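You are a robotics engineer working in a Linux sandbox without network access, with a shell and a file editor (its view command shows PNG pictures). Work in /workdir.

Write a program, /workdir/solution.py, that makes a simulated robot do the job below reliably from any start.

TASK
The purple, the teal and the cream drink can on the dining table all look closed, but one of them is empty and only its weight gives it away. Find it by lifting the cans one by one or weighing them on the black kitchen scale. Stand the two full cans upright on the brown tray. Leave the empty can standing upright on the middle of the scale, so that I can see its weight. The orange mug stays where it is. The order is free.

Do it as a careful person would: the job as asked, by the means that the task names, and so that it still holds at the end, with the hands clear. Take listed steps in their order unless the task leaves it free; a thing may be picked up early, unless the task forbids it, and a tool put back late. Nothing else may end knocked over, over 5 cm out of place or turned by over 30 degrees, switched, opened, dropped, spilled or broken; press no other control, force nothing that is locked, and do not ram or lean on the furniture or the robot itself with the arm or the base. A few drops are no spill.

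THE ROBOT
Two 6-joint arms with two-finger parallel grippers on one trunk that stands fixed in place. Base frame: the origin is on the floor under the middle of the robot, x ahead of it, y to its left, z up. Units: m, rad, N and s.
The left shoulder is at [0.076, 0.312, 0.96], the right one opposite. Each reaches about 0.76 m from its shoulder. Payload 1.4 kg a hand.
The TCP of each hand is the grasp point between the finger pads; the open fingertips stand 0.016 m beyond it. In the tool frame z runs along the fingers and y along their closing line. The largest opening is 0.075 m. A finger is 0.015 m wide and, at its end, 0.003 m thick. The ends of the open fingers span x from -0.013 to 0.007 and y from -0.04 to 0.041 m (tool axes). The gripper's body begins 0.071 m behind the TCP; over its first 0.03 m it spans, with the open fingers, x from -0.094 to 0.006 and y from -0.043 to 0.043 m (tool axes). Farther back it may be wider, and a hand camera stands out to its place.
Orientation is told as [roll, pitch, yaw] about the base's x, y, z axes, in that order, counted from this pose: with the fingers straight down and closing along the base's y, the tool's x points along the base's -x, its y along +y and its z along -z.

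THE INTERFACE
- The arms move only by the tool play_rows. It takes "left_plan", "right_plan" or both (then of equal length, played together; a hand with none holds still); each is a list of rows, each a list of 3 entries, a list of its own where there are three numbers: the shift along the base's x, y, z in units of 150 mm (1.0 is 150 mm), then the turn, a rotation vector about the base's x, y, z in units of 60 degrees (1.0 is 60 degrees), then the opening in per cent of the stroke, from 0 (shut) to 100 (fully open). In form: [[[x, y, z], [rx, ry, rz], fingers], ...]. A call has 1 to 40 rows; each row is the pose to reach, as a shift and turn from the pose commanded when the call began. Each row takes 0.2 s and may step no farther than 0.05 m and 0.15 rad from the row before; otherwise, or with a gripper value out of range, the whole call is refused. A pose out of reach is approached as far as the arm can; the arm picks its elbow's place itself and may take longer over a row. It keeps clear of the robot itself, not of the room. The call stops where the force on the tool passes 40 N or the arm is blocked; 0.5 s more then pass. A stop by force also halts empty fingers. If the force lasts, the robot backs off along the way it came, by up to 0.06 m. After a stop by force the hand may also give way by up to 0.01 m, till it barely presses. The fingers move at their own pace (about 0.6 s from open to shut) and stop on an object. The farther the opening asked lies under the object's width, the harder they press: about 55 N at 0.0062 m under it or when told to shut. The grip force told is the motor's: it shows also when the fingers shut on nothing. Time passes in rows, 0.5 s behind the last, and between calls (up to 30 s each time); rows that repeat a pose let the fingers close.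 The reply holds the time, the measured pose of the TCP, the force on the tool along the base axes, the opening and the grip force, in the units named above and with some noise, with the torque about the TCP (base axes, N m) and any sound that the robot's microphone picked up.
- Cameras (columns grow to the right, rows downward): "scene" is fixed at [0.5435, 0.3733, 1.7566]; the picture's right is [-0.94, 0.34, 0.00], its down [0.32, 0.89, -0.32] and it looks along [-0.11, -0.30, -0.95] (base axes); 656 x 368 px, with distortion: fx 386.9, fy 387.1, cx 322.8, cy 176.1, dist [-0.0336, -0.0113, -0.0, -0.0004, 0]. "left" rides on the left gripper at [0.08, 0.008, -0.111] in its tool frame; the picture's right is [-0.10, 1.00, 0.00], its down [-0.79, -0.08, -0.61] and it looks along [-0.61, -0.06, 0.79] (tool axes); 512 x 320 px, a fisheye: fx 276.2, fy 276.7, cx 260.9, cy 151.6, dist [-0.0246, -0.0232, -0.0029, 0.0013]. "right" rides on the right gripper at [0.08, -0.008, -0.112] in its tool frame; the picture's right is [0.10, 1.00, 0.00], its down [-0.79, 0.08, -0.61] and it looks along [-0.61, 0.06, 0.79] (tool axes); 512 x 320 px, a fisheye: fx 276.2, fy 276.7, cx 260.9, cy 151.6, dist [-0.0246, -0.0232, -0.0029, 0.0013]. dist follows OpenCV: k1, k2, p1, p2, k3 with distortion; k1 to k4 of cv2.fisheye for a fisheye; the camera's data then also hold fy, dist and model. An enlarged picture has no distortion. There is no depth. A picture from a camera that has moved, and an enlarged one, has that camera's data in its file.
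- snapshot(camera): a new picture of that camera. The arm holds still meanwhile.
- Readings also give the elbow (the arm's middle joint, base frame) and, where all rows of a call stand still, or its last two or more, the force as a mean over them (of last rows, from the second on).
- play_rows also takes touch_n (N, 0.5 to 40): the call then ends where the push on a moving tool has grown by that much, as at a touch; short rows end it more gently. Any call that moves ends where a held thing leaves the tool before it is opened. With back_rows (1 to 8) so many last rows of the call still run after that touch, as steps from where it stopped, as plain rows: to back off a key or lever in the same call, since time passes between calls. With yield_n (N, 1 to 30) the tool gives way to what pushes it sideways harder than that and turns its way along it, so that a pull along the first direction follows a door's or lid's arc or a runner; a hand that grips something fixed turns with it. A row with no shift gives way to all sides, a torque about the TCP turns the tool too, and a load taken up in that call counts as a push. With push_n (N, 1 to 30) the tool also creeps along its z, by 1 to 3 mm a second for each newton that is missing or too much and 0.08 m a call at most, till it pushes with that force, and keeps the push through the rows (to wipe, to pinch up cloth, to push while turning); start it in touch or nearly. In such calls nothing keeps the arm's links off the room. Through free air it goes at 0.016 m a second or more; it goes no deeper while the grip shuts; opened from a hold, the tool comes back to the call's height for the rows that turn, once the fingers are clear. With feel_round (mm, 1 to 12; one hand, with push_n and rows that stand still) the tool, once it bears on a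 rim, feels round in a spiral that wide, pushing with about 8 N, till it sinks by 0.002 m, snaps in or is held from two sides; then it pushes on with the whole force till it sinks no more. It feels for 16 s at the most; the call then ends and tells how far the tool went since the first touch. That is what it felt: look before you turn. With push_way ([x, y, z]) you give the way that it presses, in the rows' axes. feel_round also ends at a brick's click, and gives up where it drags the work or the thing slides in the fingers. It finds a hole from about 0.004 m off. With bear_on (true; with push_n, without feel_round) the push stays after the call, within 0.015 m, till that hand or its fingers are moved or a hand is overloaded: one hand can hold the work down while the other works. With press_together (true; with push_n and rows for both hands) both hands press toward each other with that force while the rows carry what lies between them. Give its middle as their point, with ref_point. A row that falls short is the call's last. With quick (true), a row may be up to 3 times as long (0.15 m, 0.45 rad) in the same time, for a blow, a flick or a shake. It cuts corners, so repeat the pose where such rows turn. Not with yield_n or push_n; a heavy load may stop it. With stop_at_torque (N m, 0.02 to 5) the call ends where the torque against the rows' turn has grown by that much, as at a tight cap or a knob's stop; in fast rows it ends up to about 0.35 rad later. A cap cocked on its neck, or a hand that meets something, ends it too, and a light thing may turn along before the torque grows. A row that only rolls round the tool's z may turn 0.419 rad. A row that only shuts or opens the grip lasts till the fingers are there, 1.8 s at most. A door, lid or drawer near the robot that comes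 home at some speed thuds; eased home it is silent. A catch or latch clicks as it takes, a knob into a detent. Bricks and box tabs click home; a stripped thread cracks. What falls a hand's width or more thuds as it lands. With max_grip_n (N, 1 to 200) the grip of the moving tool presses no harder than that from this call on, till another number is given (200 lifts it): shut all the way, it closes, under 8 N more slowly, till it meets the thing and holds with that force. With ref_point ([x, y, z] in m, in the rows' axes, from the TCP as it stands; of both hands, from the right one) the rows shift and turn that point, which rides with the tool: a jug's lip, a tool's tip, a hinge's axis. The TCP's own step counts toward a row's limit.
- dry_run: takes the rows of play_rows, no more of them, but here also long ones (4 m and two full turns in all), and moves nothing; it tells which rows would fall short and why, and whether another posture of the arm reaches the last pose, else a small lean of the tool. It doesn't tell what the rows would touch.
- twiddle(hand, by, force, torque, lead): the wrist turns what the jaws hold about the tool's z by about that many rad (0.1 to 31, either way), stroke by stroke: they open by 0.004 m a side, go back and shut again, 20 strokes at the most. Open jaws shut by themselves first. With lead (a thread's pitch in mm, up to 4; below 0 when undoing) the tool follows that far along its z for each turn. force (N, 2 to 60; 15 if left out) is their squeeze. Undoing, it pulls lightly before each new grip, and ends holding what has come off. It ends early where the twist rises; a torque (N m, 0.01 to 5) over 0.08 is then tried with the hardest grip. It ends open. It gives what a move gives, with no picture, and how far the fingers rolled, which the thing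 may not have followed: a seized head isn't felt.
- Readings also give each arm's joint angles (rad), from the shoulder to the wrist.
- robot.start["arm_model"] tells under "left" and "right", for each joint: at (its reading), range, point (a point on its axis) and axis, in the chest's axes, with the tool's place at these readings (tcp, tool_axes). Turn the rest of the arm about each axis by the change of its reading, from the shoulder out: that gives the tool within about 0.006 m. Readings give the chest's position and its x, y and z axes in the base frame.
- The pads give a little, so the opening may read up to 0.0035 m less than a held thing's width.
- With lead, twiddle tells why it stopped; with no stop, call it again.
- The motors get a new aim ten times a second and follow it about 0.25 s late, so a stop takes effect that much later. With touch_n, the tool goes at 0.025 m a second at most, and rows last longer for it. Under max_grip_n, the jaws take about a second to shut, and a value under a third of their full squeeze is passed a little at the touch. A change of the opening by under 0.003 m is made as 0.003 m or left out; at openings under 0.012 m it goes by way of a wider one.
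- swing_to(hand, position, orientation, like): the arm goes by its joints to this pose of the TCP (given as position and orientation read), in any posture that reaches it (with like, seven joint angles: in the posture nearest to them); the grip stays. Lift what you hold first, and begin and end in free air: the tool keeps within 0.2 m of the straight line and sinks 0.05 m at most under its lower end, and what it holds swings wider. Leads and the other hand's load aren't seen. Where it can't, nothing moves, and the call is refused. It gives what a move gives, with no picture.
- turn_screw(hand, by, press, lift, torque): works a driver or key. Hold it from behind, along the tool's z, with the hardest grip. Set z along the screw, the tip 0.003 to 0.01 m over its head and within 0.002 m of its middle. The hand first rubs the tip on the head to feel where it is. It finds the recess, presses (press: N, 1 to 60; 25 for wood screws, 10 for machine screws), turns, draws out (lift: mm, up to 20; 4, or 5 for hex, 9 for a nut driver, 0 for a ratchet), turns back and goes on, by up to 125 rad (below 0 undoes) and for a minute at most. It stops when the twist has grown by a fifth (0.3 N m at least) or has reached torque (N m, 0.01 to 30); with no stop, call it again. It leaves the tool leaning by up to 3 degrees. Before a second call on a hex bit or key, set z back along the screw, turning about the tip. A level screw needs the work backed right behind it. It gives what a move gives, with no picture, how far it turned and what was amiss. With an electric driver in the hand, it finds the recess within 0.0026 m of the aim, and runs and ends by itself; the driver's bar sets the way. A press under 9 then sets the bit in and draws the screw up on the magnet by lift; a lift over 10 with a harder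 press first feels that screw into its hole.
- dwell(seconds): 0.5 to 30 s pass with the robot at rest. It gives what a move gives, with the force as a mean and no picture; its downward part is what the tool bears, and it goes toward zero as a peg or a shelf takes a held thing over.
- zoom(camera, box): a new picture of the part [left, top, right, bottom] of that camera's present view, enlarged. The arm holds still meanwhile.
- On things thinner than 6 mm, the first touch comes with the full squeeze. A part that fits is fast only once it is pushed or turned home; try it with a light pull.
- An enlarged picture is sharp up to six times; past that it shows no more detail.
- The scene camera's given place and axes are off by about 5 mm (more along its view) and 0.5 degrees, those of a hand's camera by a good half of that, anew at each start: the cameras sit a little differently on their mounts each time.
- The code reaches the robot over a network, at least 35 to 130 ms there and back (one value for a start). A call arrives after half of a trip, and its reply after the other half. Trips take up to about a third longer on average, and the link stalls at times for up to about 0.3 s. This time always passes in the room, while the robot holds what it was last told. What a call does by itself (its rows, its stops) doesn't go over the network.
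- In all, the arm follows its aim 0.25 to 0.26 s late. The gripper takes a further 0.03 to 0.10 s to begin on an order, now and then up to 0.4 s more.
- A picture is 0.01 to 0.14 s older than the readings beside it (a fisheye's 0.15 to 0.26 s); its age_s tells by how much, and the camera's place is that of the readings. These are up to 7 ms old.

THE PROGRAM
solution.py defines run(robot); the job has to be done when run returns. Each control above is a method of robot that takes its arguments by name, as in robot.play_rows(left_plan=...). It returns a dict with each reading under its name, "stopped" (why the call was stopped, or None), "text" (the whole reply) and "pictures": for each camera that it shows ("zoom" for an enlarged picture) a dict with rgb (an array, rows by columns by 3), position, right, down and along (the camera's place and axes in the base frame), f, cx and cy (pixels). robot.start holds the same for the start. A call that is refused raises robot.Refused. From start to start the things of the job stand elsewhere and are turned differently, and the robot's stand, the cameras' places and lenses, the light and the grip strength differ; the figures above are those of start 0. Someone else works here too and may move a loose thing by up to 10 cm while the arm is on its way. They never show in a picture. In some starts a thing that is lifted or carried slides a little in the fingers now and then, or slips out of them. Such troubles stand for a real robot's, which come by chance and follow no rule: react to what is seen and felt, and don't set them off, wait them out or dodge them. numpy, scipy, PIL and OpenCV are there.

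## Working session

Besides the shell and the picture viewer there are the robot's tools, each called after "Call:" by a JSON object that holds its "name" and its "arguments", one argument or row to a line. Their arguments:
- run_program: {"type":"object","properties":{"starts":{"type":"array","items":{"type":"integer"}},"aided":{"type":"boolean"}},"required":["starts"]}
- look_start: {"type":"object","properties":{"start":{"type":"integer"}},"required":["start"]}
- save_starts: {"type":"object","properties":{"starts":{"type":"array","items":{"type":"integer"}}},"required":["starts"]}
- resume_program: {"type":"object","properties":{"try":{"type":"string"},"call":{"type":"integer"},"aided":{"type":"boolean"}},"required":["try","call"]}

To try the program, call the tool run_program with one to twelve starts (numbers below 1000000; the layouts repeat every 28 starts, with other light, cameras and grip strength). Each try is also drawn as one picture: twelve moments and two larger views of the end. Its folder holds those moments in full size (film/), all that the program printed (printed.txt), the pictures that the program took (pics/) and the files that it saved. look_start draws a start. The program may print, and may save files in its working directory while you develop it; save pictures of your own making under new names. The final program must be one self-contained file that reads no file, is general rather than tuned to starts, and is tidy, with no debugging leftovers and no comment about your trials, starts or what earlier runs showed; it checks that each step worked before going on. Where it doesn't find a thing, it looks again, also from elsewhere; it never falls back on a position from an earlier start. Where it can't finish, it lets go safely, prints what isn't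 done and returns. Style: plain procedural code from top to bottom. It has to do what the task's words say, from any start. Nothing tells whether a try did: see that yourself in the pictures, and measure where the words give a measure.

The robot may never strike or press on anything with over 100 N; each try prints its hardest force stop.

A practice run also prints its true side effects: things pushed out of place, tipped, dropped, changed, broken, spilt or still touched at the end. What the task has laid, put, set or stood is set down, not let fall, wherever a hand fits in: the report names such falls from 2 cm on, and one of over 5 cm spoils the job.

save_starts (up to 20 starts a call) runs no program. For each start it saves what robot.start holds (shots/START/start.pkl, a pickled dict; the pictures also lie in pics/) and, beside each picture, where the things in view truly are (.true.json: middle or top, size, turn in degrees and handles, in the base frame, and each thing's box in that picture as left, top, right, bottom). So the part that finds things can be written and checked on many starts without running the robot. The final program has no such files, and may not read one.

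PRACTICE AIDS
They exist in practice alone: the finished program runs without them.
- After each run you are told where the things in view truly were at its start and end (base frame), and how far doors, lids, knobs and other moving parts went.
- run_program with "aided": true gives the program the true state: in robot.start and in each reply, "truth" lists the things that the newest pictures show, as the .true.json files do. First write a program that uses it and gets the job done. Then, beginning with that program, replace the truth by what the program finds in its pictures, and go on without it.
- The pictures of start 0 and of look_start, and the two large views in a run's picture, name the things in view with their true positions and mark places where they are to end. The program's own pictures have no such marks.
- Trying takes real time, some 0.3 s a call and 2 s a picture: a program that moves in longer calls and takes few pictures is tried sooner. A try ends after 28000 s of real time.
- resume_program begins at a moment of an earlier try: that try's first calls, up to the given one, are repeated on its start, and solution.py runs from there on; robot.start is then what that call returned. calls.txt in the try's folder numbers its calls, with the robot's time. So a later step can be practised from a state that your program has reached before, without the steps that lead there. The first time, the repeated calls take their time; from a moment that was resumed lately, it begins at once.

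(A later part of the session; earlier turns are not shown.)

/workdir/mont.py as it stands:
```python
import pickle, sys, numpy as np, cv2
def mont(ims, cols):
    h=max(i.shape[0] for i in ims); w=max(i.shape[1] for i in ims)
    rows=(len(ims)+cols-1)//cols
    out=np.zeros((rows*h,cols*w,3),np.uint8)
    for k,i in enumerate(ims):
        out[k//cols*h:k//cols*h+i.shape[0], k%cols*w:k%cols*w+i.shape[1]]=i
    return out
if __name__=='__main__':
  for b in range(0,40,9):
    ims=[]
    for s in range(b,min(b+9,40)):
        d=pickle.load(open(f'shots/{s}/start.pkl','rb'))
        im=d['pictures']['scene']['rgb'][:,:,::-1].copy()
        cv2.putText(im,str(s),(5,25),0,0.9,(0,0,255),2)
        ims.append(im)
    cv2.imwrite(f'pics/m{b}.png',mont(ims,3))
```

View /workdir/pics/m0.png

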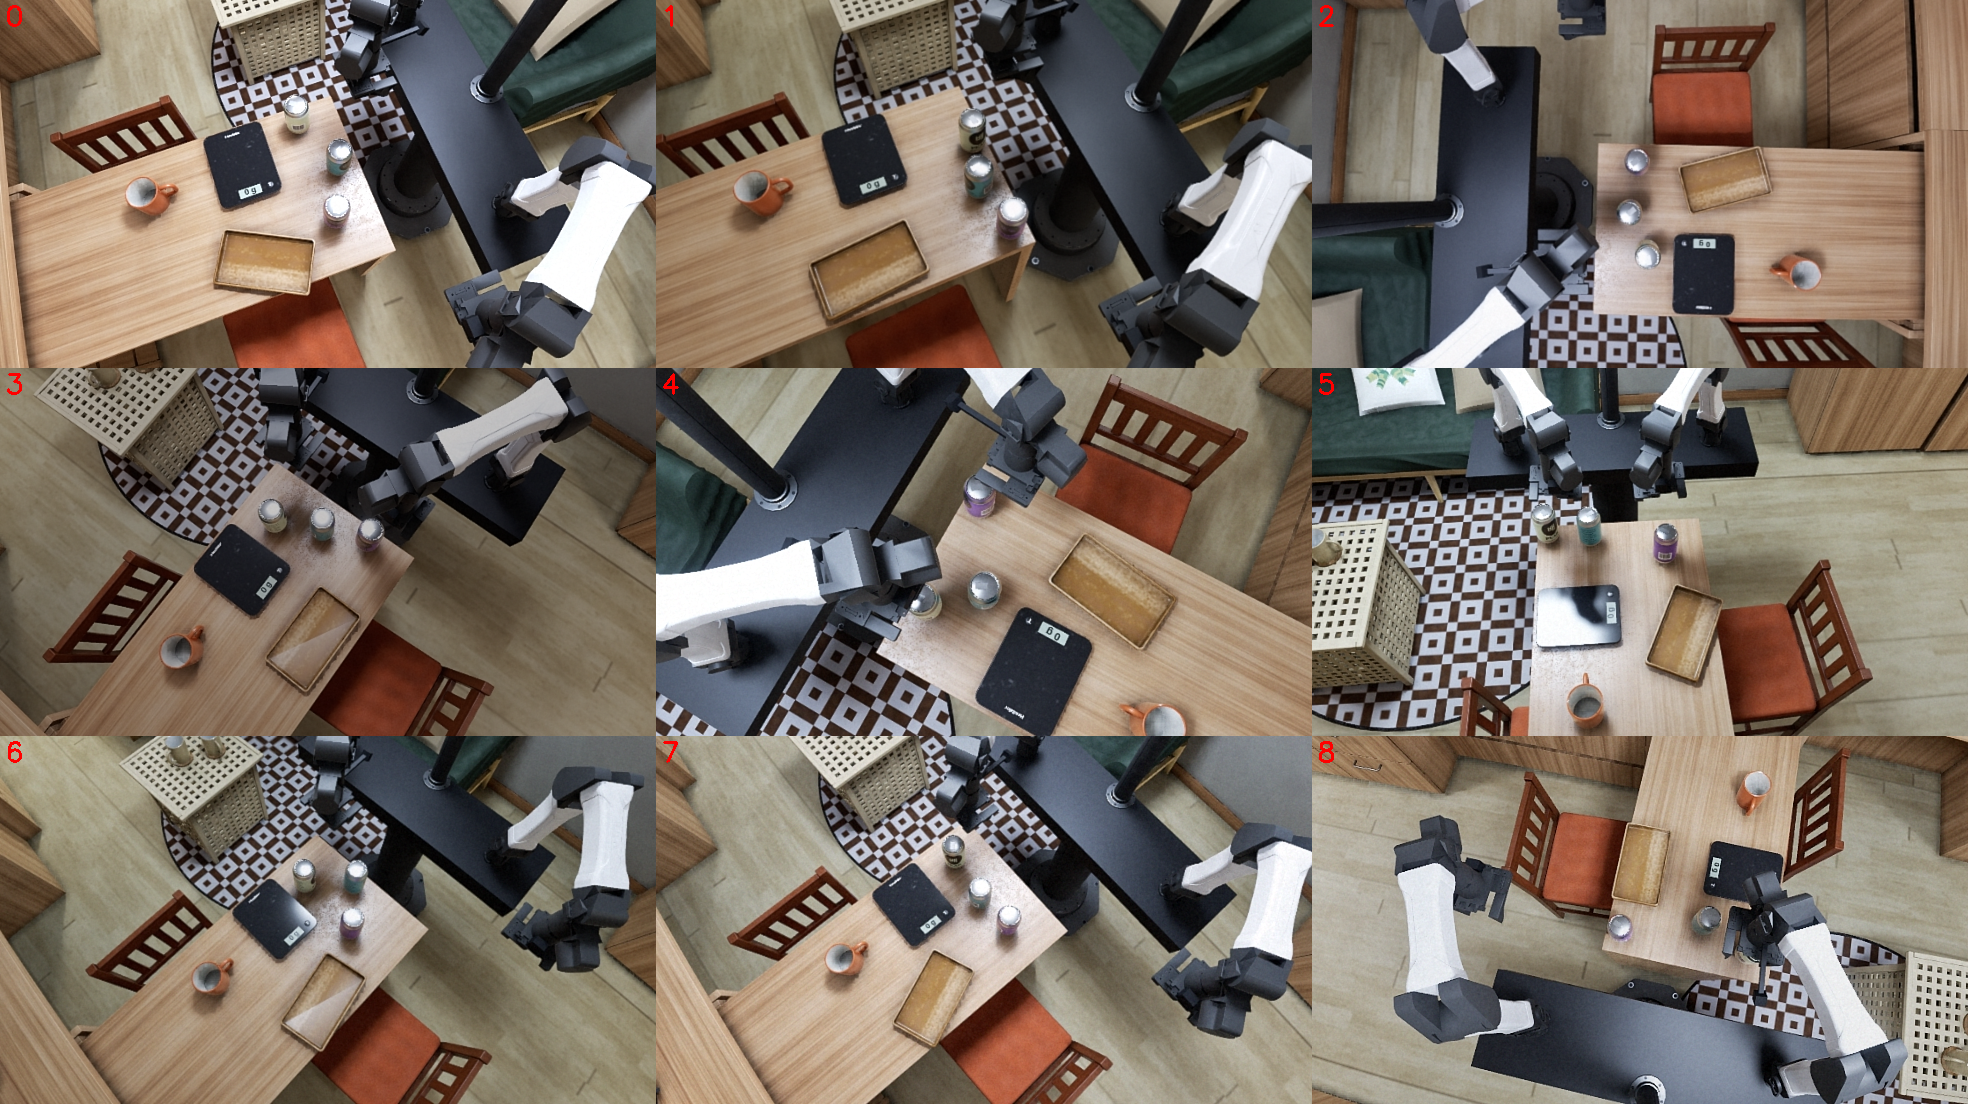

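View /workdir/pics/m9.png

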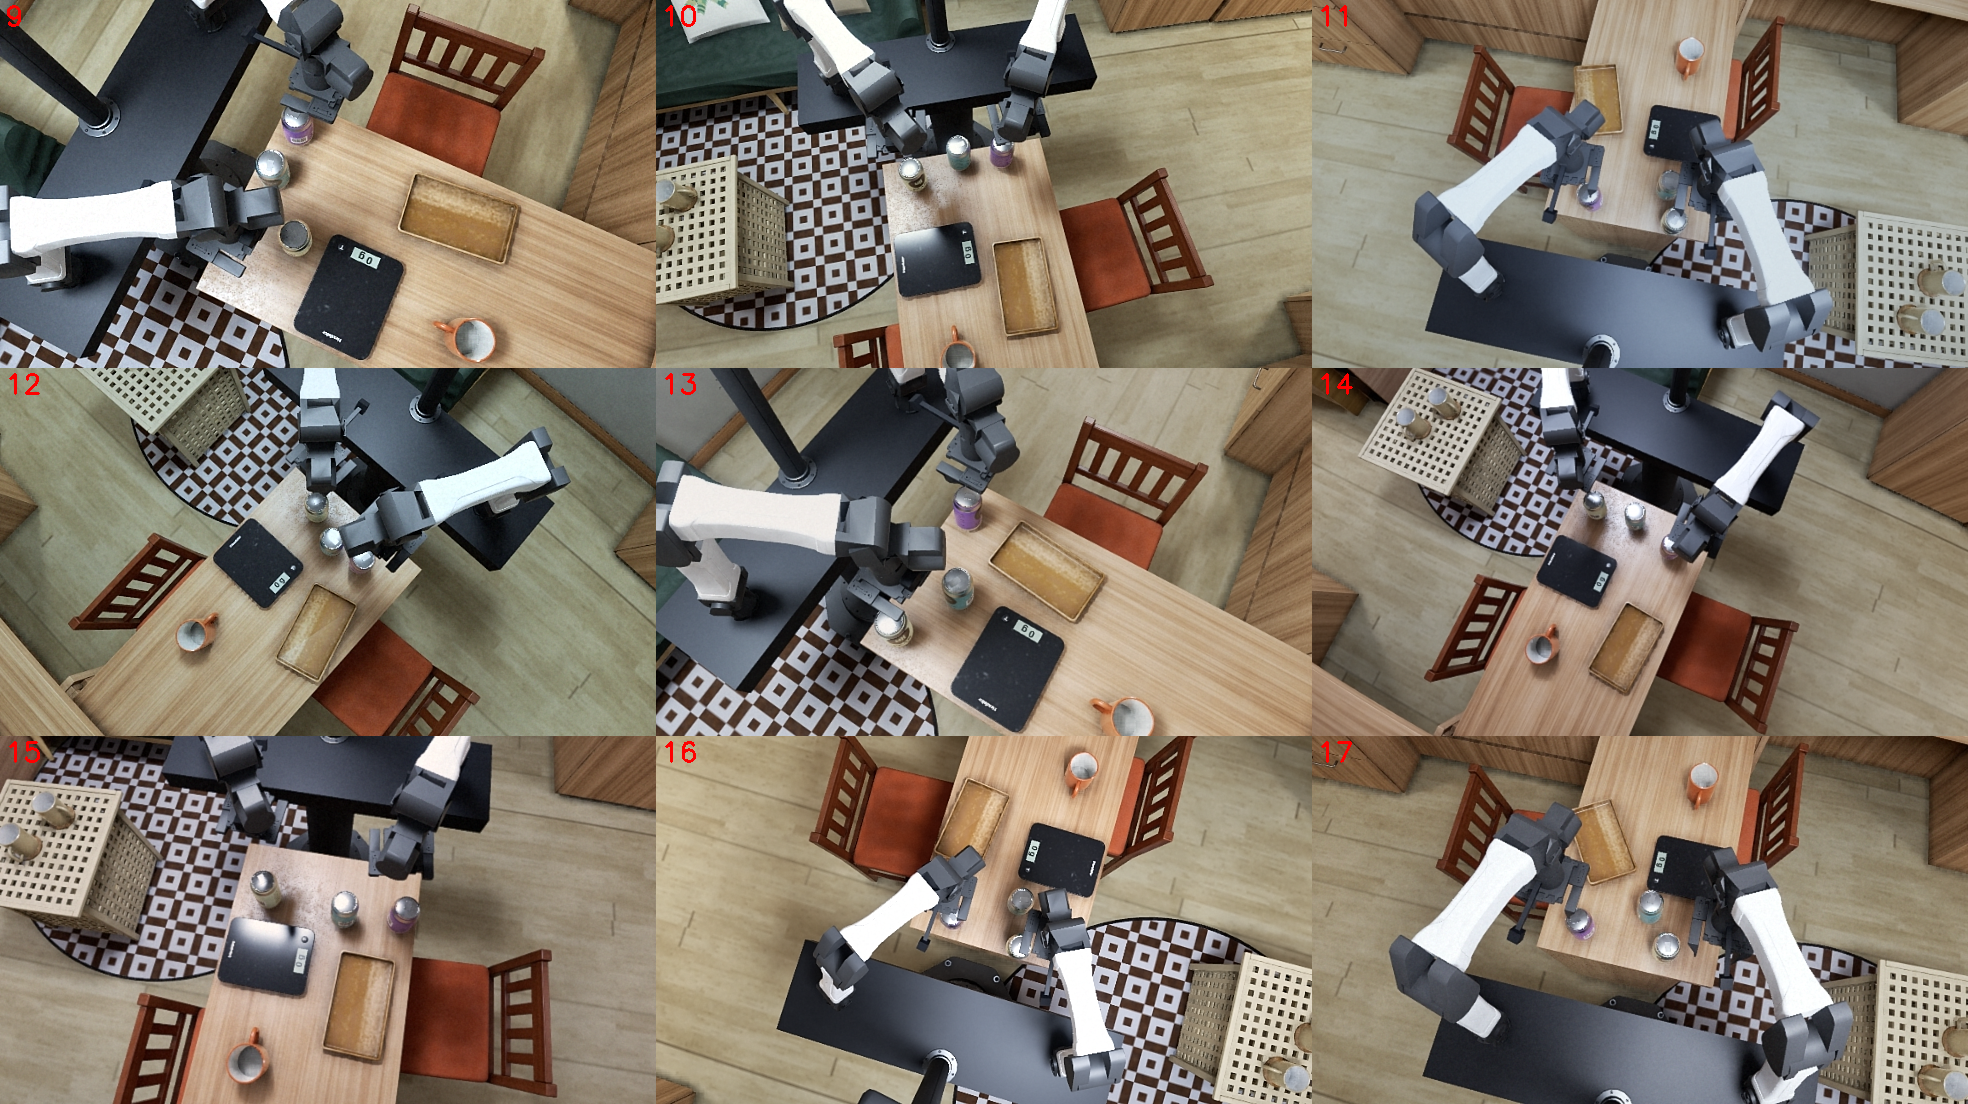

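View /workdir/pics/m18.png

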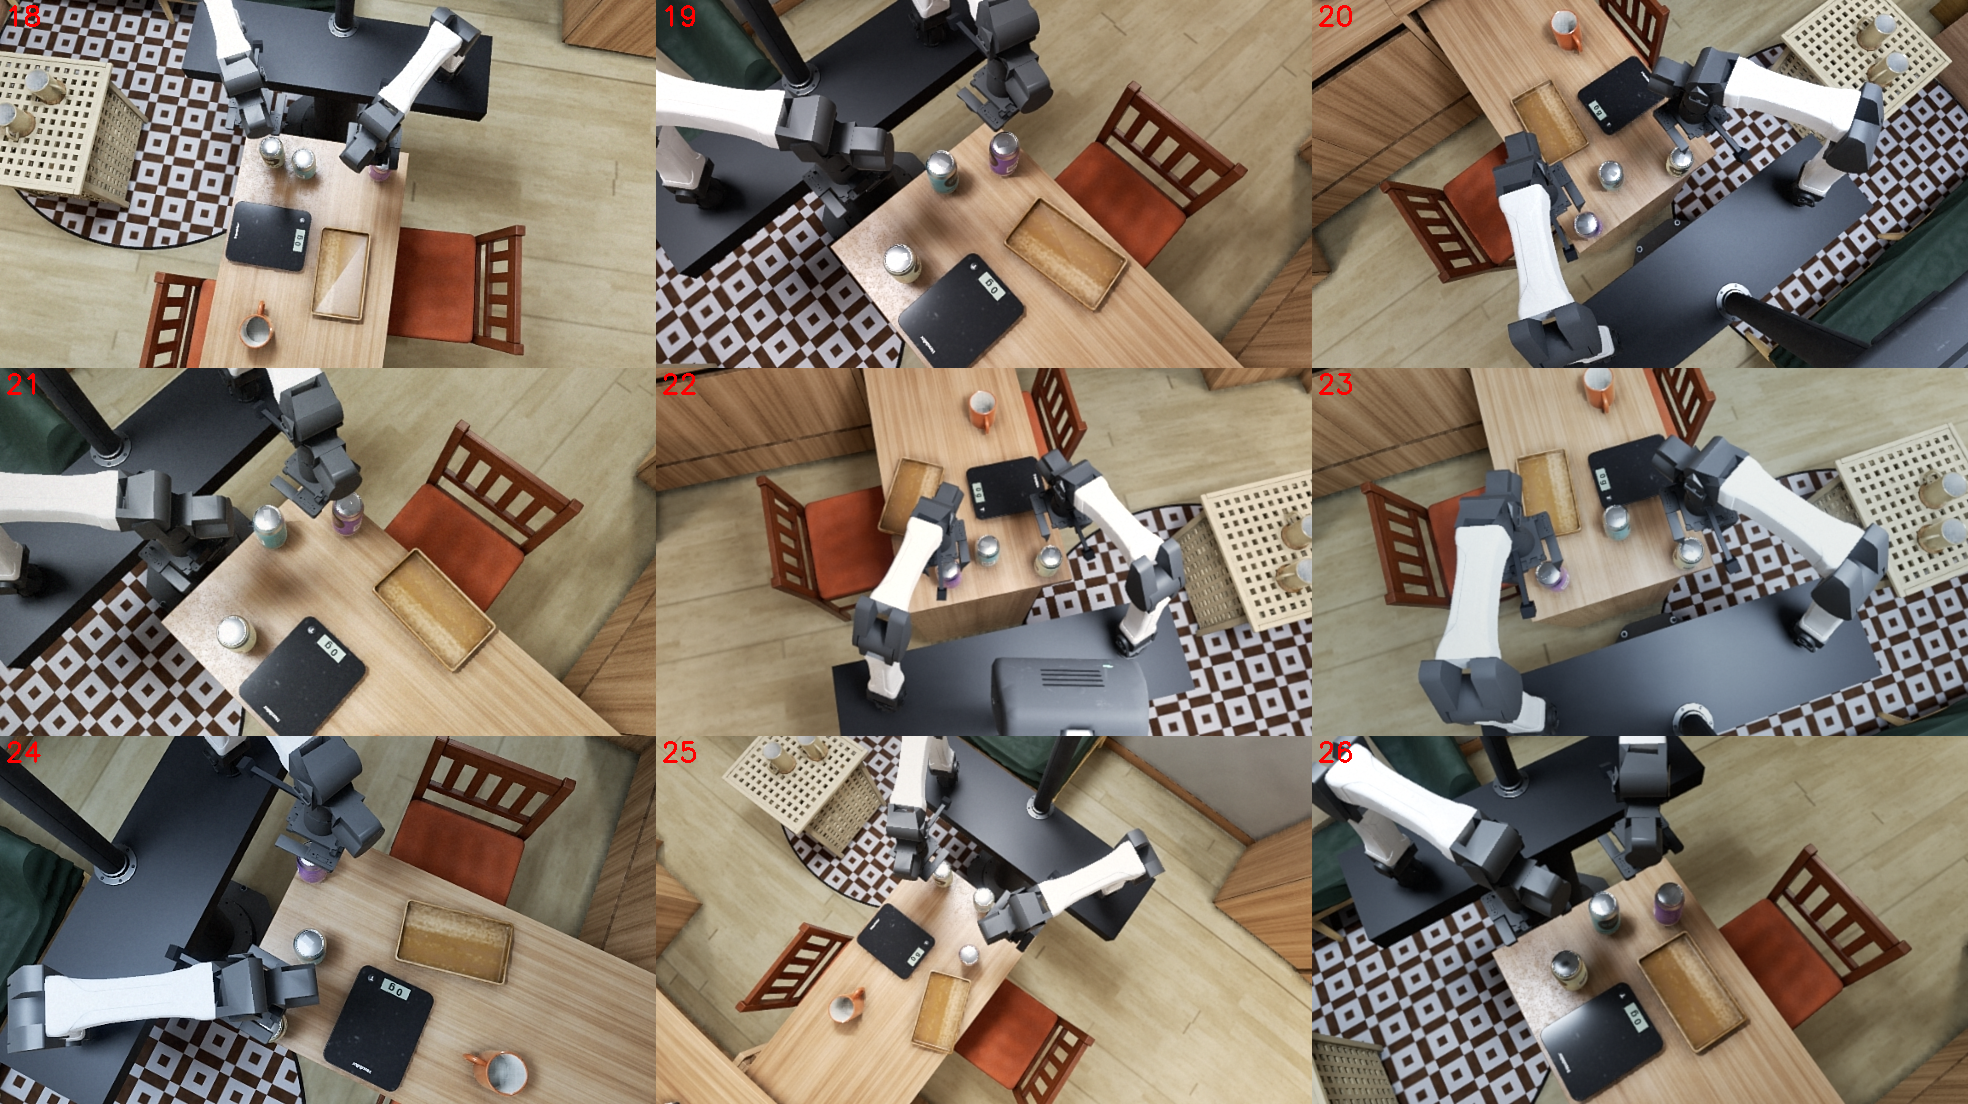

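```bash
cd /workdir; cat > kin.py <<'E'
import pickle, json, numpy as np
from scipy.spatial.transform import Rotation as Rot
R0=np.diag([-1.,1,-1])
def rv(v): return Rot.from_rotvec(v).as_matrix()
def fk(m,q):
    R=np.eye(3); t=np.zeros(3); pts=[]; axs=[]
    for i in range(7):
        p=R@np.array(m['point'][i])+t; a=R@np.array(m['axis'][i]); pts.append(p); axs.append(a)
        if i==2: continue
        a=a/np.linalg.norm(a)
        Q=rv(a*(q[i]-m['at'][i])); R=Q@R; t=Q@(t-p)+p
    return R@np.array(m['tcp'])+t+[0,0,.96], R@np.array(m['tool_axes']).T, np.array(pts)+[0,0,.96], np.array(axs)
def ik(m,p,R,q0=None):
    q=np.array(m['at'] if q0 is None else q0,float); lo,hi=np.array(m['range']).T
    for it in range(80):
        pp,RR,pts,axs=fk(m,q)
        e=np.r_[p-pp,0.3*Rot.from_matrix(R@RR.T).as_rotvec()]
        if np.linalg.norm(e)<2e-4: break
        J=np.r_[np.cross(axs,pp-pts).T,0.3*axs.T]
        dq=J.T@np.linalg.solve(J@J.T+1e-4*np.eye(6),e)
        dq*=min(1,0.4/np.abs(dq).max())
        q=np.clip(q+dq,lo,hi)
    return q,np.linalg.norm(e)
def pose(yaw,tilt): return rv([0,0,yaw])@rv([0,-tilt,0])@R0
if __name__=='__main__':
    np.set_printoptions(precision=3,suppress=True,linewidth=150)
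    d=pickle.load(open('shots/0/start.pkl','rb')); m=d['arm_model']['left']
    q=np.array([0,0,0,np.pi/2,np.pi/2,np.pi/2,0]); print(fk(m,q))
    print(fk(d['arm_model']['right'],q))
    for tilt in (0,20,30,40,45,50,60,70,80):
        for z in (0.83,0.87,0.92,0.98):
            ok=[];q0=None
            for r in np.arange(0.1,0.85,0.01):
                q,e=ik(m,np.array([0.06+r,0.3,z]),pose(0,np.radians(tilt)),[0,0.5,0,1.5,0.5,1.57,0])
                if e<1e-3: ok.append((r,q))
            print(tilt,z,round(ok[0][0],2),ok[0][1],round(ok[-1][0],2),ok[-1][1])
E
python3 kin.py
```

```text
(array([0.281, 0.3  , 1.044]), array([[-1., -0., -0.],
       [-0.,  1.,  0.],
       [ 0.,  0., -1.]]), array([[0.06 , 0.3  , 0.919],
       [0.08 , 0.3  , 0.96 ],
       [0.08 , 0.3  , 0.96 ],
       [0.08 , 0.3  , 1.224],
       [0.325, 0.3  , 1.284],
       [0.364, 0.3  , 1.21 ],
       [0.325, 0.3  , 1.175]]), array([[ 0.,  0., -1.],
       [-0.,  1.,  0.],
       [ 0.,  0.,  0.],
       [-0.,  1.,  0.],
       [-0.,  1.,  0.],
       [ 1.,  0.,  0.],
       [ 0., -0.,  1.]]))
(array([ 0.281, -0.3  ,  1.044]), array([[-1., -0.,  0.],
       [-0.,  1., -0.],
       [-0., -0., -1.]]), array([[ 0.06 , -0.3  ,  0.919],
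       [ 0.08 , -0.3  ,  0.96 ],
       [ 0.08 , -0.3  ,  0.96 ],
       [ 0.08 , -0.3  ,  1.224],
       [ 0.325, -0.3  ,  1.284],
       [ 0.365, -0.3  ,  1.21 ],
       [ 0.325, -0.3  ,  1.175]]), array([[ 0.,  0.,  1.],
       [-0.,  1.,  0.],
       [ 0.,  0.,  0.],
       [-0.,  1., -0.],
       [-0.,  1., -0.],
       [-1., -0., -0.],
       [ 0., -0., -1.]]))
0 0.83 0.1 [ 0.    -0.332  0.     2.729  0.745  1.571  0.   ] 0.48 [ 0.     1.309  0.     0.334  1.498  1.571 -0.   ]
0 0.87 0.1 [ 0.    -0.439  0.     2.609  0.971  1.571  0.   ] 0.46 [ 0.     1.082  0.     0.625  1.435  1.571 -0.   ]
0 0.92 0.1 [ 0.    -0.499  0.     2.435  1.205  1.571  0.   ] 0.44 [ 0.     0.962  0.     0.653  1.527  1.571 -0.   ]
0 0.98 0.1 [ 0.    -0.5    0.     2.197  1.444  1.571  0.   ] 0.38 [ 0.     0.633  0.     0.988  1.52   1.571 -0.   ]
20 0.83 0.1 [ 0.    -0.905  0.     2.924  0.773  1.571  0.   ] 0.56 [ 0.     1.216  0.     0.52   1.057  1.571 -0.   ]
20 0.87 0.1 [ 0.    -0.939  0.     2.77   0.961  1.571  0.   ] 0.55 [ 0.     1.143  0.     0.504  1.146  1.571 -0.   ]
20 0.92 0.1 [ 0.    -0.918  0.     2.568  1.143  1.571  0.   ] 0.53 [ 0.     1.017  0.     0.545  1.23   1.571 -0.   ]
20 0.98 0.1 [ 0.    -0.847  0.     2.31   1.33   1.571  0.   ] 0.5 [ 0.     0.891  0.     0.534  1.367  1.571 -0.   ]
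30 0.83 0.1 [ 0.    -1.282  0.     2.994  0.906  1.571  0.   ] 0.6 [ 0.     1.194  0.     0.605  0.818  1.571 -0.   ]
30 0.87 0.1 [ 0.    -1.23   0.     2.834  1.015  1.571  0.   ] 0.6 [ 0.     1.297  0.     0.24   1.08   1.571 -0.   ]
30 0.92 0.1 [ 0.    -1.147  0.     2.629  1.137  1.571  0.   ] 0.58 [ 0.     1.103  0.     0.423  1.092  1.571 -0.   ]
30 0.98 0.1 [ 0.    -1.032  0.     2.371  1.279  1.571  0.   ] 0.55 [ 0.     0.95   0.     0.469  1.199  1.571 -0.   ]
40 0.83 0.12 [ 0.    -1.516  0.     3.054  0.906  1.571  0.   ] 0.65 [ 0.     1.363  0.     0.337  0.743  1.571 -0.   ]
40 0.87 0.11 [ 0.    -1.48   0.     2.89   1.034  1.571  0.   ] 0.64 [ 0.     1.235  0.     0.436  0.772  1.571 -0.   ]
40 0.92 0.1 [ 0.    -1.391  0.     2.683  1.151  1.571  0.   ] 0.62 [ 0.     1.062  0.     0.575  0.806  1.571 -0.   ]
40 0.98 0.1 [ 0.    -1.226  0.     2.434  1.236  1.571  0.   ] 0.6 [ 0.     1.023  0.     0.403  1.017  1.571 -0.   ]
45 0.83 0.21 [ 0.    -0.644  0.     3.044 -0.043  1.571  0.   ] 0.67 [ 0.     1.397  0.     0.314  0.645  1.571 -0.   ]
45 0.87 0.13 [ 0.    -1.502  0.     2.936  0.922  1.571  0.   ] 0.66 [ 0.     1.246  0.     0.459  0.651  1.571 -0.   ]
45 0.92 0.1 [ 0.    -1.518  0.     2.706  1.168  1.571  0.   ] 0.65 [ 0.     1.254  0.     0.24   0.861  1.571 -0.   ]
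45 0.98 0.1 [ 0.    -1.326  0.     2.465  1.217  1.571  0.   ] 0.62 [ 0.     0.989  0.     0.517  0.851  1.571 -0.   ]
50 0.83 0.24 [ 0.    -0.434  0.     3.048 -0.345  1.571 -0.   ] 0.69 [ 0.     1.459  0.     0.24   0.568  1.571 -0.   ]
50 0.87 0.15 [ 0.    -1.517  0.     2.988  0.798  1.571  0.   ] 0.68 [ 0.     1.277  0.     0.448  0.543  1.571 -0.   ]
50 0.92 0.13 [ 0.    -1.493  0.     2.773  0.989  1.571  0.   ] 0.67 [ 0.     1.235  0.     0.331  0.702  1.571 -0.   ]
50 0.98 0.1 [ 0.    -1.429  0.     2.496  1.202  1.571 -0.   ] 0.64 [ 0.     0.98   0.     0.587  0.702  1.571 -0.   ]
60 0.83 0.29 [ 0.    -0.022  0.     3.04  -0.923  1.571 -0.   ] 0.72 [ 0.     1.436  0.     0.405  0.254  1.571 -0.   ]
60 0.87 0.26 [ 0.    -0.601  0.     3.046 -0.351  1.571 -0.   ] 0.71 [ 0.     1.266  0.     0.589  0.24   1.571 -0.   ]
60 0.92 0.17 [ 0.    -1.534  0.     2.9    0.728  1.571  0.   ] 0.7 [ 0.     1.157  0.     0.605  0.331  1.571 -0.   ]
60 0.98 0.13 [ 0.    -1.534  0.     2.613  1.015  1.571  0.   ] 0.69 [ 0.     1.163  0.     0.353  0.578  1.571 -0.   ]
70 0.83 0.32 [ 0.     0.375  0.     3.036 -1.491  1.571 -0.   ] 0.74 [ 0.     1.421  0.     0.574 -0.075  1.571 -0.   ]
70 0.87 0.31 [ 0.    -0.099  0.     3.05  -1.031  1.571 -0.   ] 0.74 [ 0.     1.355  0.     0.547  0.018  1.571 -0.   ]
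70 0.92 0.21 [ 0.    -1.513  0.     3.05   0.383  1.571 -0.   ] 0.74 [ 0.     1.368  0.     0.322  0.229  1.571 -0.   ]
70 0.98 0.18 [ 0.    -1.536  0.     2.785  0.673  1.571  0.   ] 0.72 [ 0.     1.131  0.     0.557  0.232  1.571 -0.   ]
80 0.83 0.44 [ 0.     0.676  0.     2.603 -1.534  1.571 -0.   ] 0.76 [ 0.     1.547  0.     0.468 -0.27   1.571 -0.   ]
80 0.87 0.37 [ 0.     0.371  0.     2.91  -1.536  1.571 -0.   ] 0.76 [ 0.     1.44   0.     0.528 -0.223  1.571 -0.   ]
80 0.92 0.33 [ 0.    -0.203  0.     3.023 -1.075  1.571 -0.   ] 0.76 [ 0.     1.371  0.     0.469 -0.095  1.571 -0.   ]
80 0.98 0.22 [ 0.    -1.524  0.     2.958  0.311  1.571 -0.   ] 0.75 [ 0.     1.235  0.     0.505  0.005  1.571 -0.   ]
```

```bash
cd /workdir; cat > lay.py <<'E'
import json, numpy as np
import matplotlib
E
python3 lay.py; cat > lay.py <<'E'
import json, numpy as np, cv2
from mont import mont
L=np.array([.06,.3]);R=np.array([.06,-.3])
def truth(s):
    T={}
    for c in ('left','right','scene'):
        for x in json.load(open(f'shots/{s}/pics/000_{c}.true.json'))['things']:
            T[(x['name'],tuple(x.get('centre',x.get('top'))))]=x
    return list(T.values())
if __name__=='__main__':
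  ims=[]
  for s in range(28):
    t=truth(s)
    tr=[x for x in t if x['name']=='amenity tray'][0]; pan=np.array([x for x in t if x['name']=='kitchen scale pan'][0]['top'][:2])
    cans=sorted([np.array(x['centre'][:2]) for x in t if x['name'].endswith(' can')],key=lambda c:-c[1])
    a=np.radians(tr['yaw']);u=np.array([np.cos(a),np.sin(a)]); u*=np.sign(u[0]); c=np.array(tr['centre'][:2])
    n=np.linalg.norm
    gap=min(n(cans[i]-cans[j]) for i in range(3) for j in range(i))
    print(s,'trayL %.2f %.2f R %.2f %.2f'%(n(c-.06*u-L),n(c+.02*u-L),n(c-.06*u-R),n(c+.02*u-R)),'scale L %.2f R %.2f'%(n(pan-L),n(pan-R)),'cans L',[round(float(n(k-L)),2) for k in cans],'R',[round(float(n(k-R)),2) for k in cans],'gap %.3f'%gap, {x['name'] for x in t}-{'amenity tray','kitchen scale pan','drink can','empty can','kitchen scale','kitchen scale tare button'})
    im=np.full((300,280,3),255,np.uint8); P=lambda p:(int(140-p[1]*330),int(295-p[0]*330))
    v=np.array([-u[1],u[0]])
    cv2.polylines(im,[np.array([P(c+i*.12*u+j*.07*v) for i,j in((1,1),(1,-1),(-1,-1),(-1,1))])],True,(0,100,160),2)
    cv2.rectangle(im,P(pan+[.085,.128]),P(pan+[-.085,-.092]),(0,0,0),2)
    for k in cans: cv2.circle(im,P(k),11,(200,0,0),-1)
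    for k in (L,R): cv2.circle(im,P(k),5,(0,0,200),-1)
    cv2.putText(im,str(s),(5,20),0,.6,(0,0,0),2); ims.append(im)
  cv2.imwrite('pics/lay.png',mont(ims,7))
E
python3 lay.py
```

```text
0 trayL 0.54 0.61 R 0.76 0.79 scale L 0.69 R 0.61 cans L [0.4, 0.42, 0.57] R [0.6, 0.46, 0.42] gap 0.145 set()
1 trayL 0.61 0.68 R 0.71 0.78 scale L 0.75 R 0.58 cans L [0.34, 0.44, 0.5] R [0.54, 0.46, 0.36] gap 0.126 set()
2 trayL 0.61 0.67 R 0.68 0.76 scale L 0.75 R 0.58 cans L [0.41, 0.47, 0.58] R [0.58, 0.47, 0.46] gap 0.120 set()
3 trayL 0.56 0.64 R 0.70 0.77 scale L 0.71 R 0.59 cans L [0.36, 0.47, 0.59] R [0.51, 0.46, 0.45] gap 0.127 set()
4 trayL 0.54 0.62 R 0.71 0.76 scale L 0.64 R 0.56 cans L [0.27, 0.45, 0.44] R [0.56, 0.48, 0.36] gap 0.122 set()
5 trayL 0.54 0.62 R 0.72 0.75 scale L 0.68 R 0.55 cans L [0.38, 0.47, 0.56] R [0.55, 0.35, 0.27] gap 0.125 set()
6 trayL 0.59 0.66 R 0.77 0.84 scale L 0.69 R 0.61 cans L [0.47, 0.42, 0.57] R [0.61, 0.46, 0.48] gap 0.147 set()
7 trayL 0.68 0.74 R 0.74 0.81 scale L 0.75 R 0.58 cans L [0.46, 0.53, 0.63] R [0.54, 0.48, 0.39] gap 0.113 set()
8 trayL 0.46 0.53 R 0.61 0.67 scale L 0.71 R 0.53 cans L [0.31, 0.51, 0.58] R [0.53, 0.42, 0.31] gap 0.146 set()
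9 trayL 0.63 0.71 R 0.75 0.82 scale L 0.68 R 0.55 cans L [0.3, 0.36, 0.51] R [0.54, 0.45, 0.44] gap 0.115 set()
10 trayL 0.60 0.68 R 0.70 0.76 scale L 0.68 R 0.55 cans L [0.32, 0.39, 0.53] R [0.49, 0.39, 0.33] gap 0.122 set()
11 trayL 0.55 0.62 R 0.70 0.77 scale L 0.68 R 0.55 cans L [0.33, 0.52, 0.49] R [0.5, 0.4, 0.3] gap 0.101 set()
12 trayL 0.51 0.58 R 0.68 0.75 scale L 0.64 R 0.56 cans L [0.36, 0.42, 0.45] R [0.55, 0.49, 0.39] gap 0.096 set()
13 trayL 0.46 0.54 R 0.61 0.66 scale L 0.68 R 0.55 cans L [0.31, 0.48, 0.55] R [0.52, 0.44, 0.31] gap 0.156 set()
14 trayL 0.62 0.69 R 0.77 0.83 scale L 0.64 R 0.56 cans L [0.35, 0.39, 0.5] R [0.58, 0.45, 0.37] gap 0.132 set()
15 trayL 0.55 0.63 R 0.72 0.78 scale L 0.64 R 0.56 cans L [0.38, 0.43, 0.54] R [0.67, 0.56, 0.42] gap 0.143 set()
16 trayL 0.52 0.60 R 0.64 0.70 scale L 0.71 R 0.53 cans L [0.35, 0.53, 0.48] R [0.47, 0.43, 0.31] gap 0.122 set()
17 trayL 0.51 0.57 R 0.68 0.76 scale L 0.64 R 0.56 cans L [0.31, 0.47, 0.44] R [0.56, 0.49, 0.38] gap 0.113 set()
18 trayL 0.56 0.64 R 0.66 0.73 scale L 0.68 R 0.55 cans L [0.31, 0.47, 0.53] R [0.55, 0.4, 0.34] gap 0.095 set()
19 trayL 0.53 0.60 R 0.70 0.77 scale L 0.64 R 0.56 cans L [0.33, 0.33, 0.54] R [0.63, 0.49, 0.43] gap 0.143 set()
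20 trayL 0.55 0.63 R 0.66 0.72 scale L 0.68 R 0.55 cans L [0.28, 0.41, 0.49] R [0.54, 0.48, 0.31] gap 0.144 set()
21 trayL 0.56 0.64 R 0.78 0.83 scale L 0.64 R 0.56 cans L [0.36, 0.31, 0.54] R [0.65, 0.49, 0.42] gap 0.167 set()
22 trayL 0.50 0.58 R 0.70 0.73 scale L 0.68 R 0.55 cans L [0.35, 0.45, 0.54] R [0.5, 0.44, 0.3] gap 0.122 set()
23 trayL 0.48 0.56 R 0.67 0.72 scale L 0.64 R 0.56 cans L [0.31, 0.47, 0.49] R [0.59, 0.5, 0.31] gap 0.191 set()
24 trayL 0.56 0.63 R 0.71 0.78 scale L 0.64 R 0.56 cans L [0.27, 0.43, 0.55] R [0.55, 0.45, 0.35] gap 0.175 set()
25 trayL 0.58 0.64 R 0.69 0.77 scale L 0.68 R 0.55 cans L [0.45, 0.36, 0.49] R [0.58, 0.42, 0.31] gap 0.160 set()
26 trayL 0.51 0.58 R 0.62 0.68 scale L 0.68 R 0.55 cans L [0.38, 0.4, 0.54] R [0.58, 0.44, 0.42] gap 0.145 set()
27 trayL 0.58 0.65 R 0.73 0.81 scale L 0.68 R 0.55 cans L [0.43, 0.42, 0.56] R [0.59, 0.48, 0.34] gap 0.105 set()Traceback (most recent call last):
  File "/workdir/lay.py", line 2, in <module>
    import matplotlib
ModuleNotFoundError: No module named 'matplotlib'
```

View /workdir/pics/lay.png

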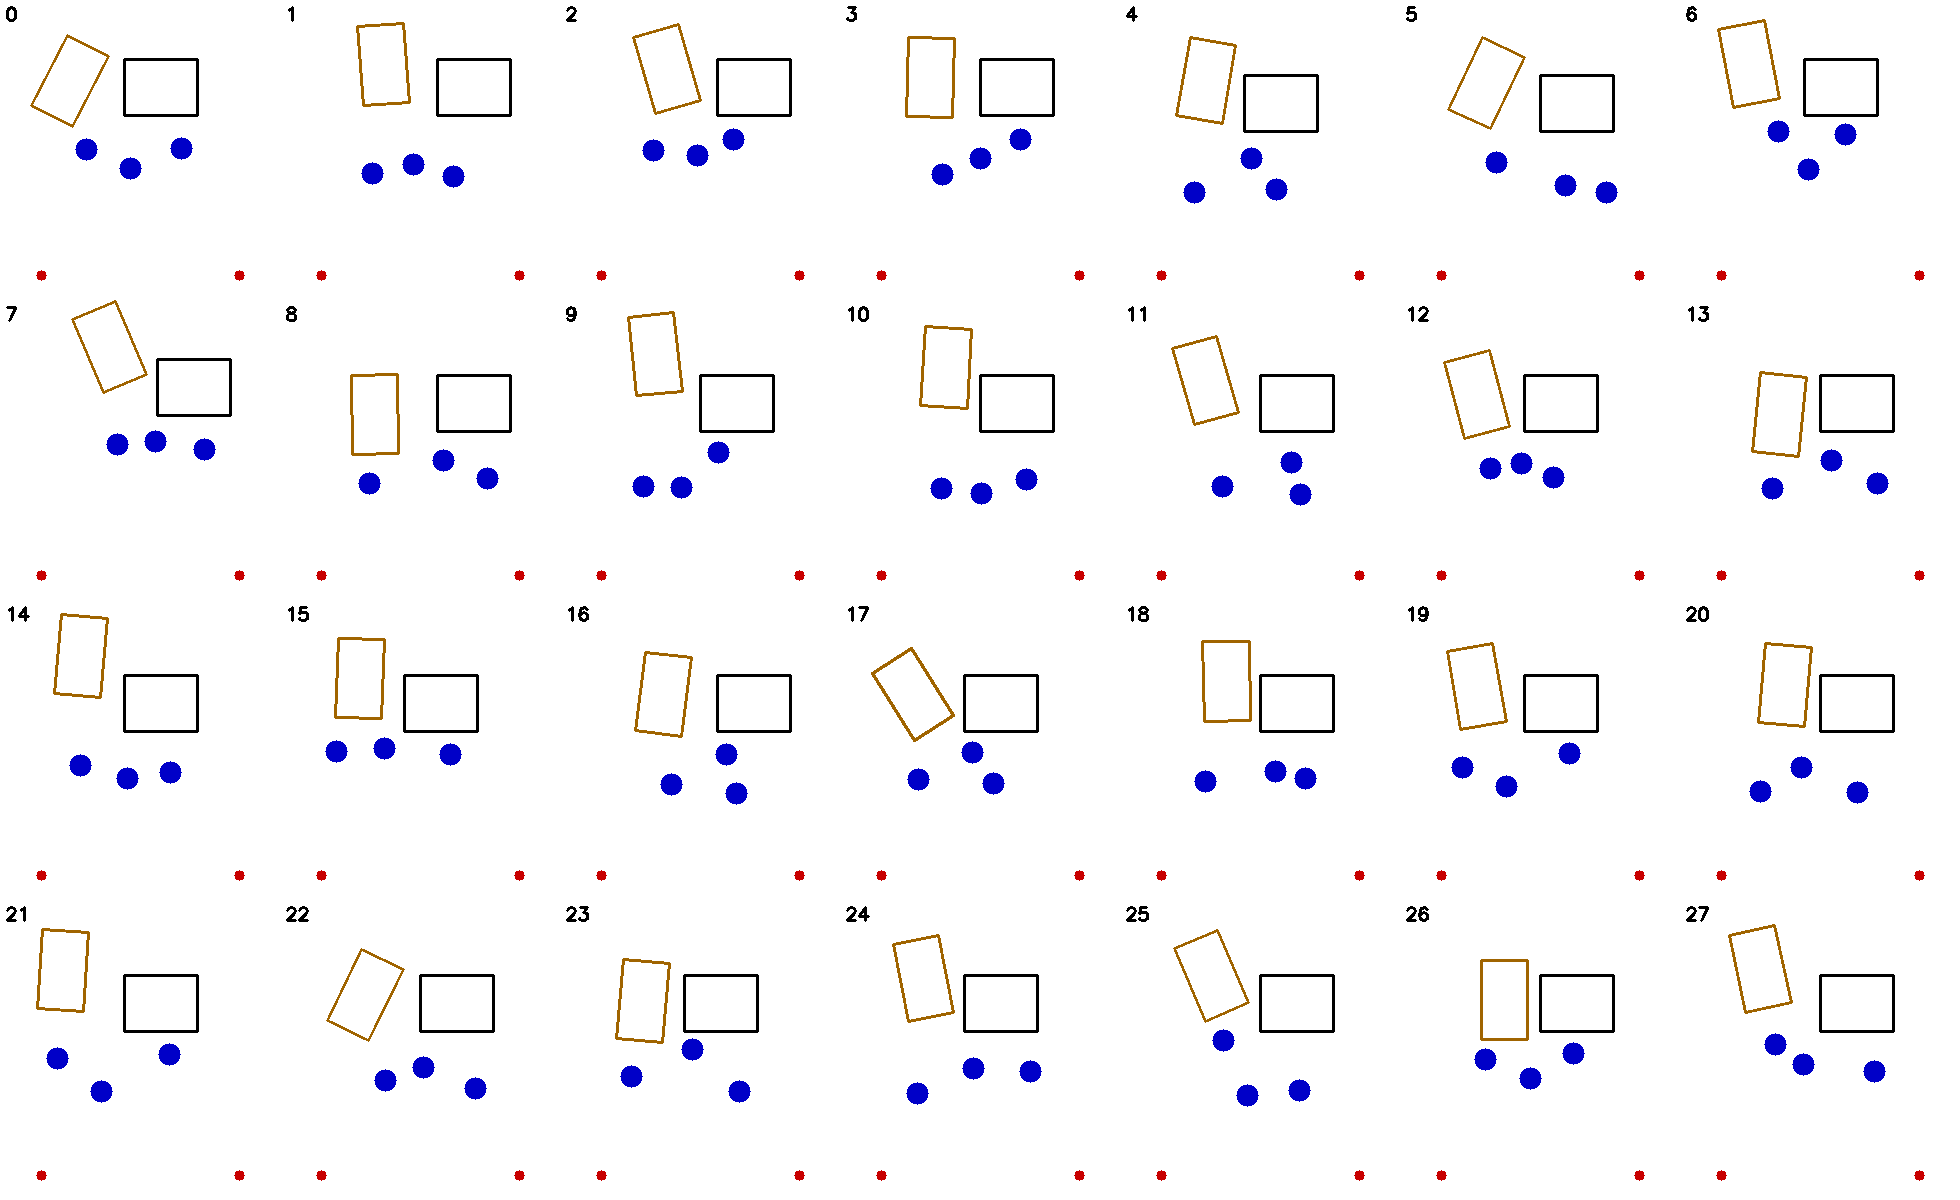

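```bash
cd /workdir; mkdir -p exp; cat > exp/base.py <<'E'
import numpy as np, pickle, cv2, time
from scipy.spatial.transform import Rotation as Rot
np.set_printoptions(precision=4,suppress=True,linewidth=170)
R0=np.diag([-1.,1,-1]); BASE={'left':np.array([.06,.3]),'right':np.array([.06,-.3])}
def rv(v): return Rot.from_rotvec(v).as_matrix()
def pose(yaw,tilt): return rv([0,0,yaw])@rv([0,-tilt,0])@R0
S={'log':[],'grip':{'left':100,'right':100}}
def note(tag,r):
    S['r']=r; S['log'].append((tag,r)); return r
def cur(h):
    r=S['r']; return np.array(r[h+'_position']), Rot.from_euler('xyz',r[h+'_orientation']).as_matrix()@R0
def show(tag,h):
    r=S['r']; print(tag,'t',r['time_s'],r[h+'_position'],r[h+'_orientation'],'F',r[h+'_force'],'T',r[h+'_wrist_torque'],'w',r[h+'_grip_width'],r[h+'_gripper_force'],r['stopped'],list(r.get('pictures',{})))
def rel(robot,h,dp,dr=(0,0,0),step=.03,hold=0,grip=None,tag='',**kw):
    dp=np.array(dp,float);dr=np.array(dr,float)
    if grip is not None: S['grip'][h]=grip
    n=max(1,int(np.ceil(max(np.linalg.norm(dp)/step,np.linalg.norm(dr)/.12))))
    rows=[[list(dp*k/n/.15),list(dr*k/n/(np.pi/3)),S['grip'][h]] for k in list(range(1,n+1))+[n]*hold]
    note(tag,robot.play_rows(**{h+'_plan':rows},**kw)); show(tag,h)
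def goto(robot,h,p,R,**kw):
    p0,Rc=cur(h); rel(robot,h,np.array(p)-p0,Rot.from_matrix(R@Rc.T).as_rotvec(),**kw)
    p1,R1=cur(h); print('     err',p1-p,np.degrees(Rot.from_matrix(R1@R.T).as_rotvec()))
def snap(robot,c,tag=''):
    r=robot.snapshot(camera=c); S['log'].append((tag,r)); 
    return r
def save(): pickle.dump(S['log'],open('log.pkl','wb'))
def things(r): 
    t=r['truth']; return t['things'] if isinstance(t,dict) else t
E
cat > exp/e1.py <<'E'
def run(robot):
    note('start',robot.start)
    print(robot.start['truth'])
    try:
        T=things(robot.start)
        can=np.array([x for x in T if x['name']=='empty can'][0]['centre'])
        h='right'
        goto(robot,h,[.25,-.42,1.0],pose(-.5,0.3),tag='park')
        print(S['r']['text'])
        r=snap(robot,'scene','scene'); print(r['text'])
        r=robot.zoom(camera='scene',box=[195,115,295,215]); S['log'].append(('zoom',r)); print(r['text'], {k:(v if k!='rgb' else v.shape) for k,v in r['pictures']['zoom'].items()})
        r=robot.zoom(camera='scene',box=[200,80,400,310]); S['log'].append(('zoom',r)); print({k:(v if k!='rgb' else v.shape) for k,v in r['pictures']['zoom'].items()})
        d=can[:2]-BASE[h]; yaw=np.arctan2(d[1],d[0]); R=pose(yaw,np.radians(45))
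        g=np.r_[can[:2],.835]
        goto(robot,h,g-R[:,2]*.12+[0,0,.05],R,tag='high'); snap(robot,h,'high')
        goto(robot,h,g-R[:,2]*.12,R,tag='pre12'); snap(robot,h,'pre12')
        goto(robot,h,g-R[:,2]*.08,R,tag='pre8'); snap(robot,h,'pre8')
        r=robot.zoom(camera=h,box=[130,40,390,300]); S['log'].append(('zoom',r)); print({k:(v if k!='rgb' else v.shape) for k,v in r['pictures']['zoom'].items()})
        snap(robot,'scene','pre8')
        for k in range(3):
            rel(robot,h,R[:,1]*.002,tag='side+')
        for k in range(6):
            rel(robot,h,-R[:,1]*.002,tag='side-')
        for k in range(4):
            rel(robot,h,[0,0,.002],tag='up')
        for k in range(4):
            rel(robot,h,[0,0,-.002],tag='down')
    finally: save()
E
cat exp/base.py exp/e1.py > solution.py
```

```text
(no output)
```

Call:
{"name": "run_program", "arguments": {
  "starts": [0],
  "aided": true
}}

```text
start 0: the program ran to its end; ended at 24 s after 29 calls; force stops 0; side effects: none; picture: runs/003_start0/film.png
truly, at the start (base frame, m): drink can middle [0.44, 0.163, 0.808], turned 156.0 degrees; amenity tray middle [0.648, 0.211, 0.758], turned 153.0 degrees; drink can middle [0.445, -0.126, 0.808], turned 49.0 degrees; empty can middle [0.383, 0.03, 0.808], turned -151.0 degrees; kitchen scale pan top [0.63, -0.081, 0.765], turned 180.0 degrees; kitchen scale tare button middle [0.575, 0.023, 0.766], slid to -0.0 (shut 0.0, open 0.002); kitchen scale middle [0.63, -0.063, 0.756], turned 180.0 degrees
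truly, at the end (base frame, m): drink can middle [0.44, 0.163, 0.808], turned 156.0 degrees; amenity tray middle [0.648, 0.211, 0.758], turned 153.0 degrees; drink can middle [0.445, -0.126, 0.808], turned 49.0 degrees; empty can middle [0.383, 0.03, 0.808], turned -151.0 degrees; kitchen scale pan top [0.63, -0.081, 0.765], turned 180.0 degrees; kitchen scale tare button middle [0.575, 0.023, 0.766], slid to -0.0 (shut 0.0, open 0.002); kitchen scale middle [0.63, -0.063, 0.756], turned 180.0 degrees
truly, parts that move: kitchen scale tare button slides from 0 (shut) to 2 (open) mm: -0 at the start, -0 to -0 on the way, -0 at the end
1] F [-2.8, -5.0, 0.9] T [-0.1, 0.1, 0.0] w 0.0749 0.0 None []
     err [-0.0036 -0.0012 -0.0037] [-0.4171  0.1792  0.1183]
{'position': array([ 0.2507, -0.1134,  0.9109]), 'right': array([-0.7617,  0.644 , -0.0713]), 'down': array([0.0337, 0.1493, 0.9882]), 'along': array([ 0.6471,  0.7503, -0.1354]), 'f': 435.4, 'cx': 258.0, 'cy': 212.9, 'age_s': 0.164, 'rgb': (512, 512, 3)}
side+ t 10.2 [0.3391, -0.011, 0.8881] [-0.005, -0.778, 0.804] F [-1.0, -3.2, 0.3] T [0.01, 0.04, 0.06] w 0.0749 0.1 None []
side+ t 11.1 [0.3371, -0.0091, 0.8873] [-0.005, -0.777, 0.806] F [-1.9, -3.4, 0.1] T [-0.05, 0.04, 0.09] w 0.0749 0.0 None []
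side+ t 11.9 [0.3358, -0.0078, 0.8876] [-0.005, -0.777, 0.806] F [-1.9, -3.9, 0.3] T [-0.04, 0.04, 0.08] w 0.0749 0.0 None []
side- t 12.7 [0.3367, -0.0086, 0.8877] [-0.005, -0.777, 0.803] F [-1.3, -1.5, -1.3] T [-0.03, 0.03, -0.02] w 0.0749 0.0 None []
side- t 13.5 [0.3374, -0.0091, 0.8874] [-0.006, -0.777, 0.801] F [-2.1, -0.5, 0.0] T [-0.01, 0.03, -0.03] w 0.0749 0.1 None []
side- t 14.3 [0.3388, -0.0106, 0.8873] [-0.007, -0.777, 0.8] F [-1.7, 0.0, 0.2] T [-0.01, 0.02, -0.04] w 0.0749 0.0 None []
side- t 15.3 [0.3406, -0.0121, 0.8876] [-0.009, -0.777, 0.8] F [-1.5, -0.3, 0.3] T [-0.02, -0.01, -0.08] w 0.0749 0.0 None []
side- t 16.1 [0.3422, -0.0132, 0.8879] [-0.009, -0.779, 0.8] F [-3.8, -0.9, -2.2] T [0.09, -0.04, -0.1] w 0.0749 0.1 None []
side- t 16.9 [0.3438, -0.0149, 0.8876] [-0.009, -0.776, 0.798] F [-2.0, -0.3, 0.1] T [0.0, 0.02, -0.06] w 0.0749 0.0 None []
up t 17.9 [0.3438, -0.0147, 0.8878] [-0.009, -0.778, 0.798] F [-1.9, -0.9, -2.6] T [0.02, -0.04, -0.04] w 0.0749 0.0 None []
up t 18.7 [0.3442, -0.0145, 0.8887] [-0.009, -0.778, 0.798] F [-0.3, 0.4, -1.9] T [0.03, -0.05, -0.04] w 0.0749 0.0 None []
up t 19.5 [0.3443, -0.0148, 0.889] [-0.008, -0.773, 0.797] F [-3.0, -1.8, -3.1] T [0.05, -0.09, -0.05] w 0.0749 0.0 None []
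up t 20.4 [0.3447, -0.0153, 0.89] [-0.008, -0.771, 0.797] F [-2.3, 0.4, -3.8] T [0.05, -0.07, -0.11] w 0.0749 0.0 None []
down t 21.2 [0.3446, -0.0151, 0.8899] [-0.008, -0.771, 0.797] F [0.3, 0.0, 1.5] T [-0.11, 0.04, -0.02] w 0.0749 0.1 None []
down t 22.0 [0.345, -0.0148, 0.8903] [-0.008, -0.773, 0.797] F [0.2, 1.0, 0.5] T [-0.07, 0.01, -0.05] w 0.0749 0.0 None []
down t 22.8 [0.3458, -0.0141, 0.891] [-0.009, -0.779, 0.798] F [-0.4, 0.5, 1.1] T [-0.03, 0.07, -0.08] w 0.0749 0.1 None []
down t 23.6 [0.347, -0.0131, 0.8919] [-0.009, -0.787, 0.797] F [0.4, 1.5, 1.3] T [-0.09, 0.06, -0.06] w 0.0749 0.0 None []
```

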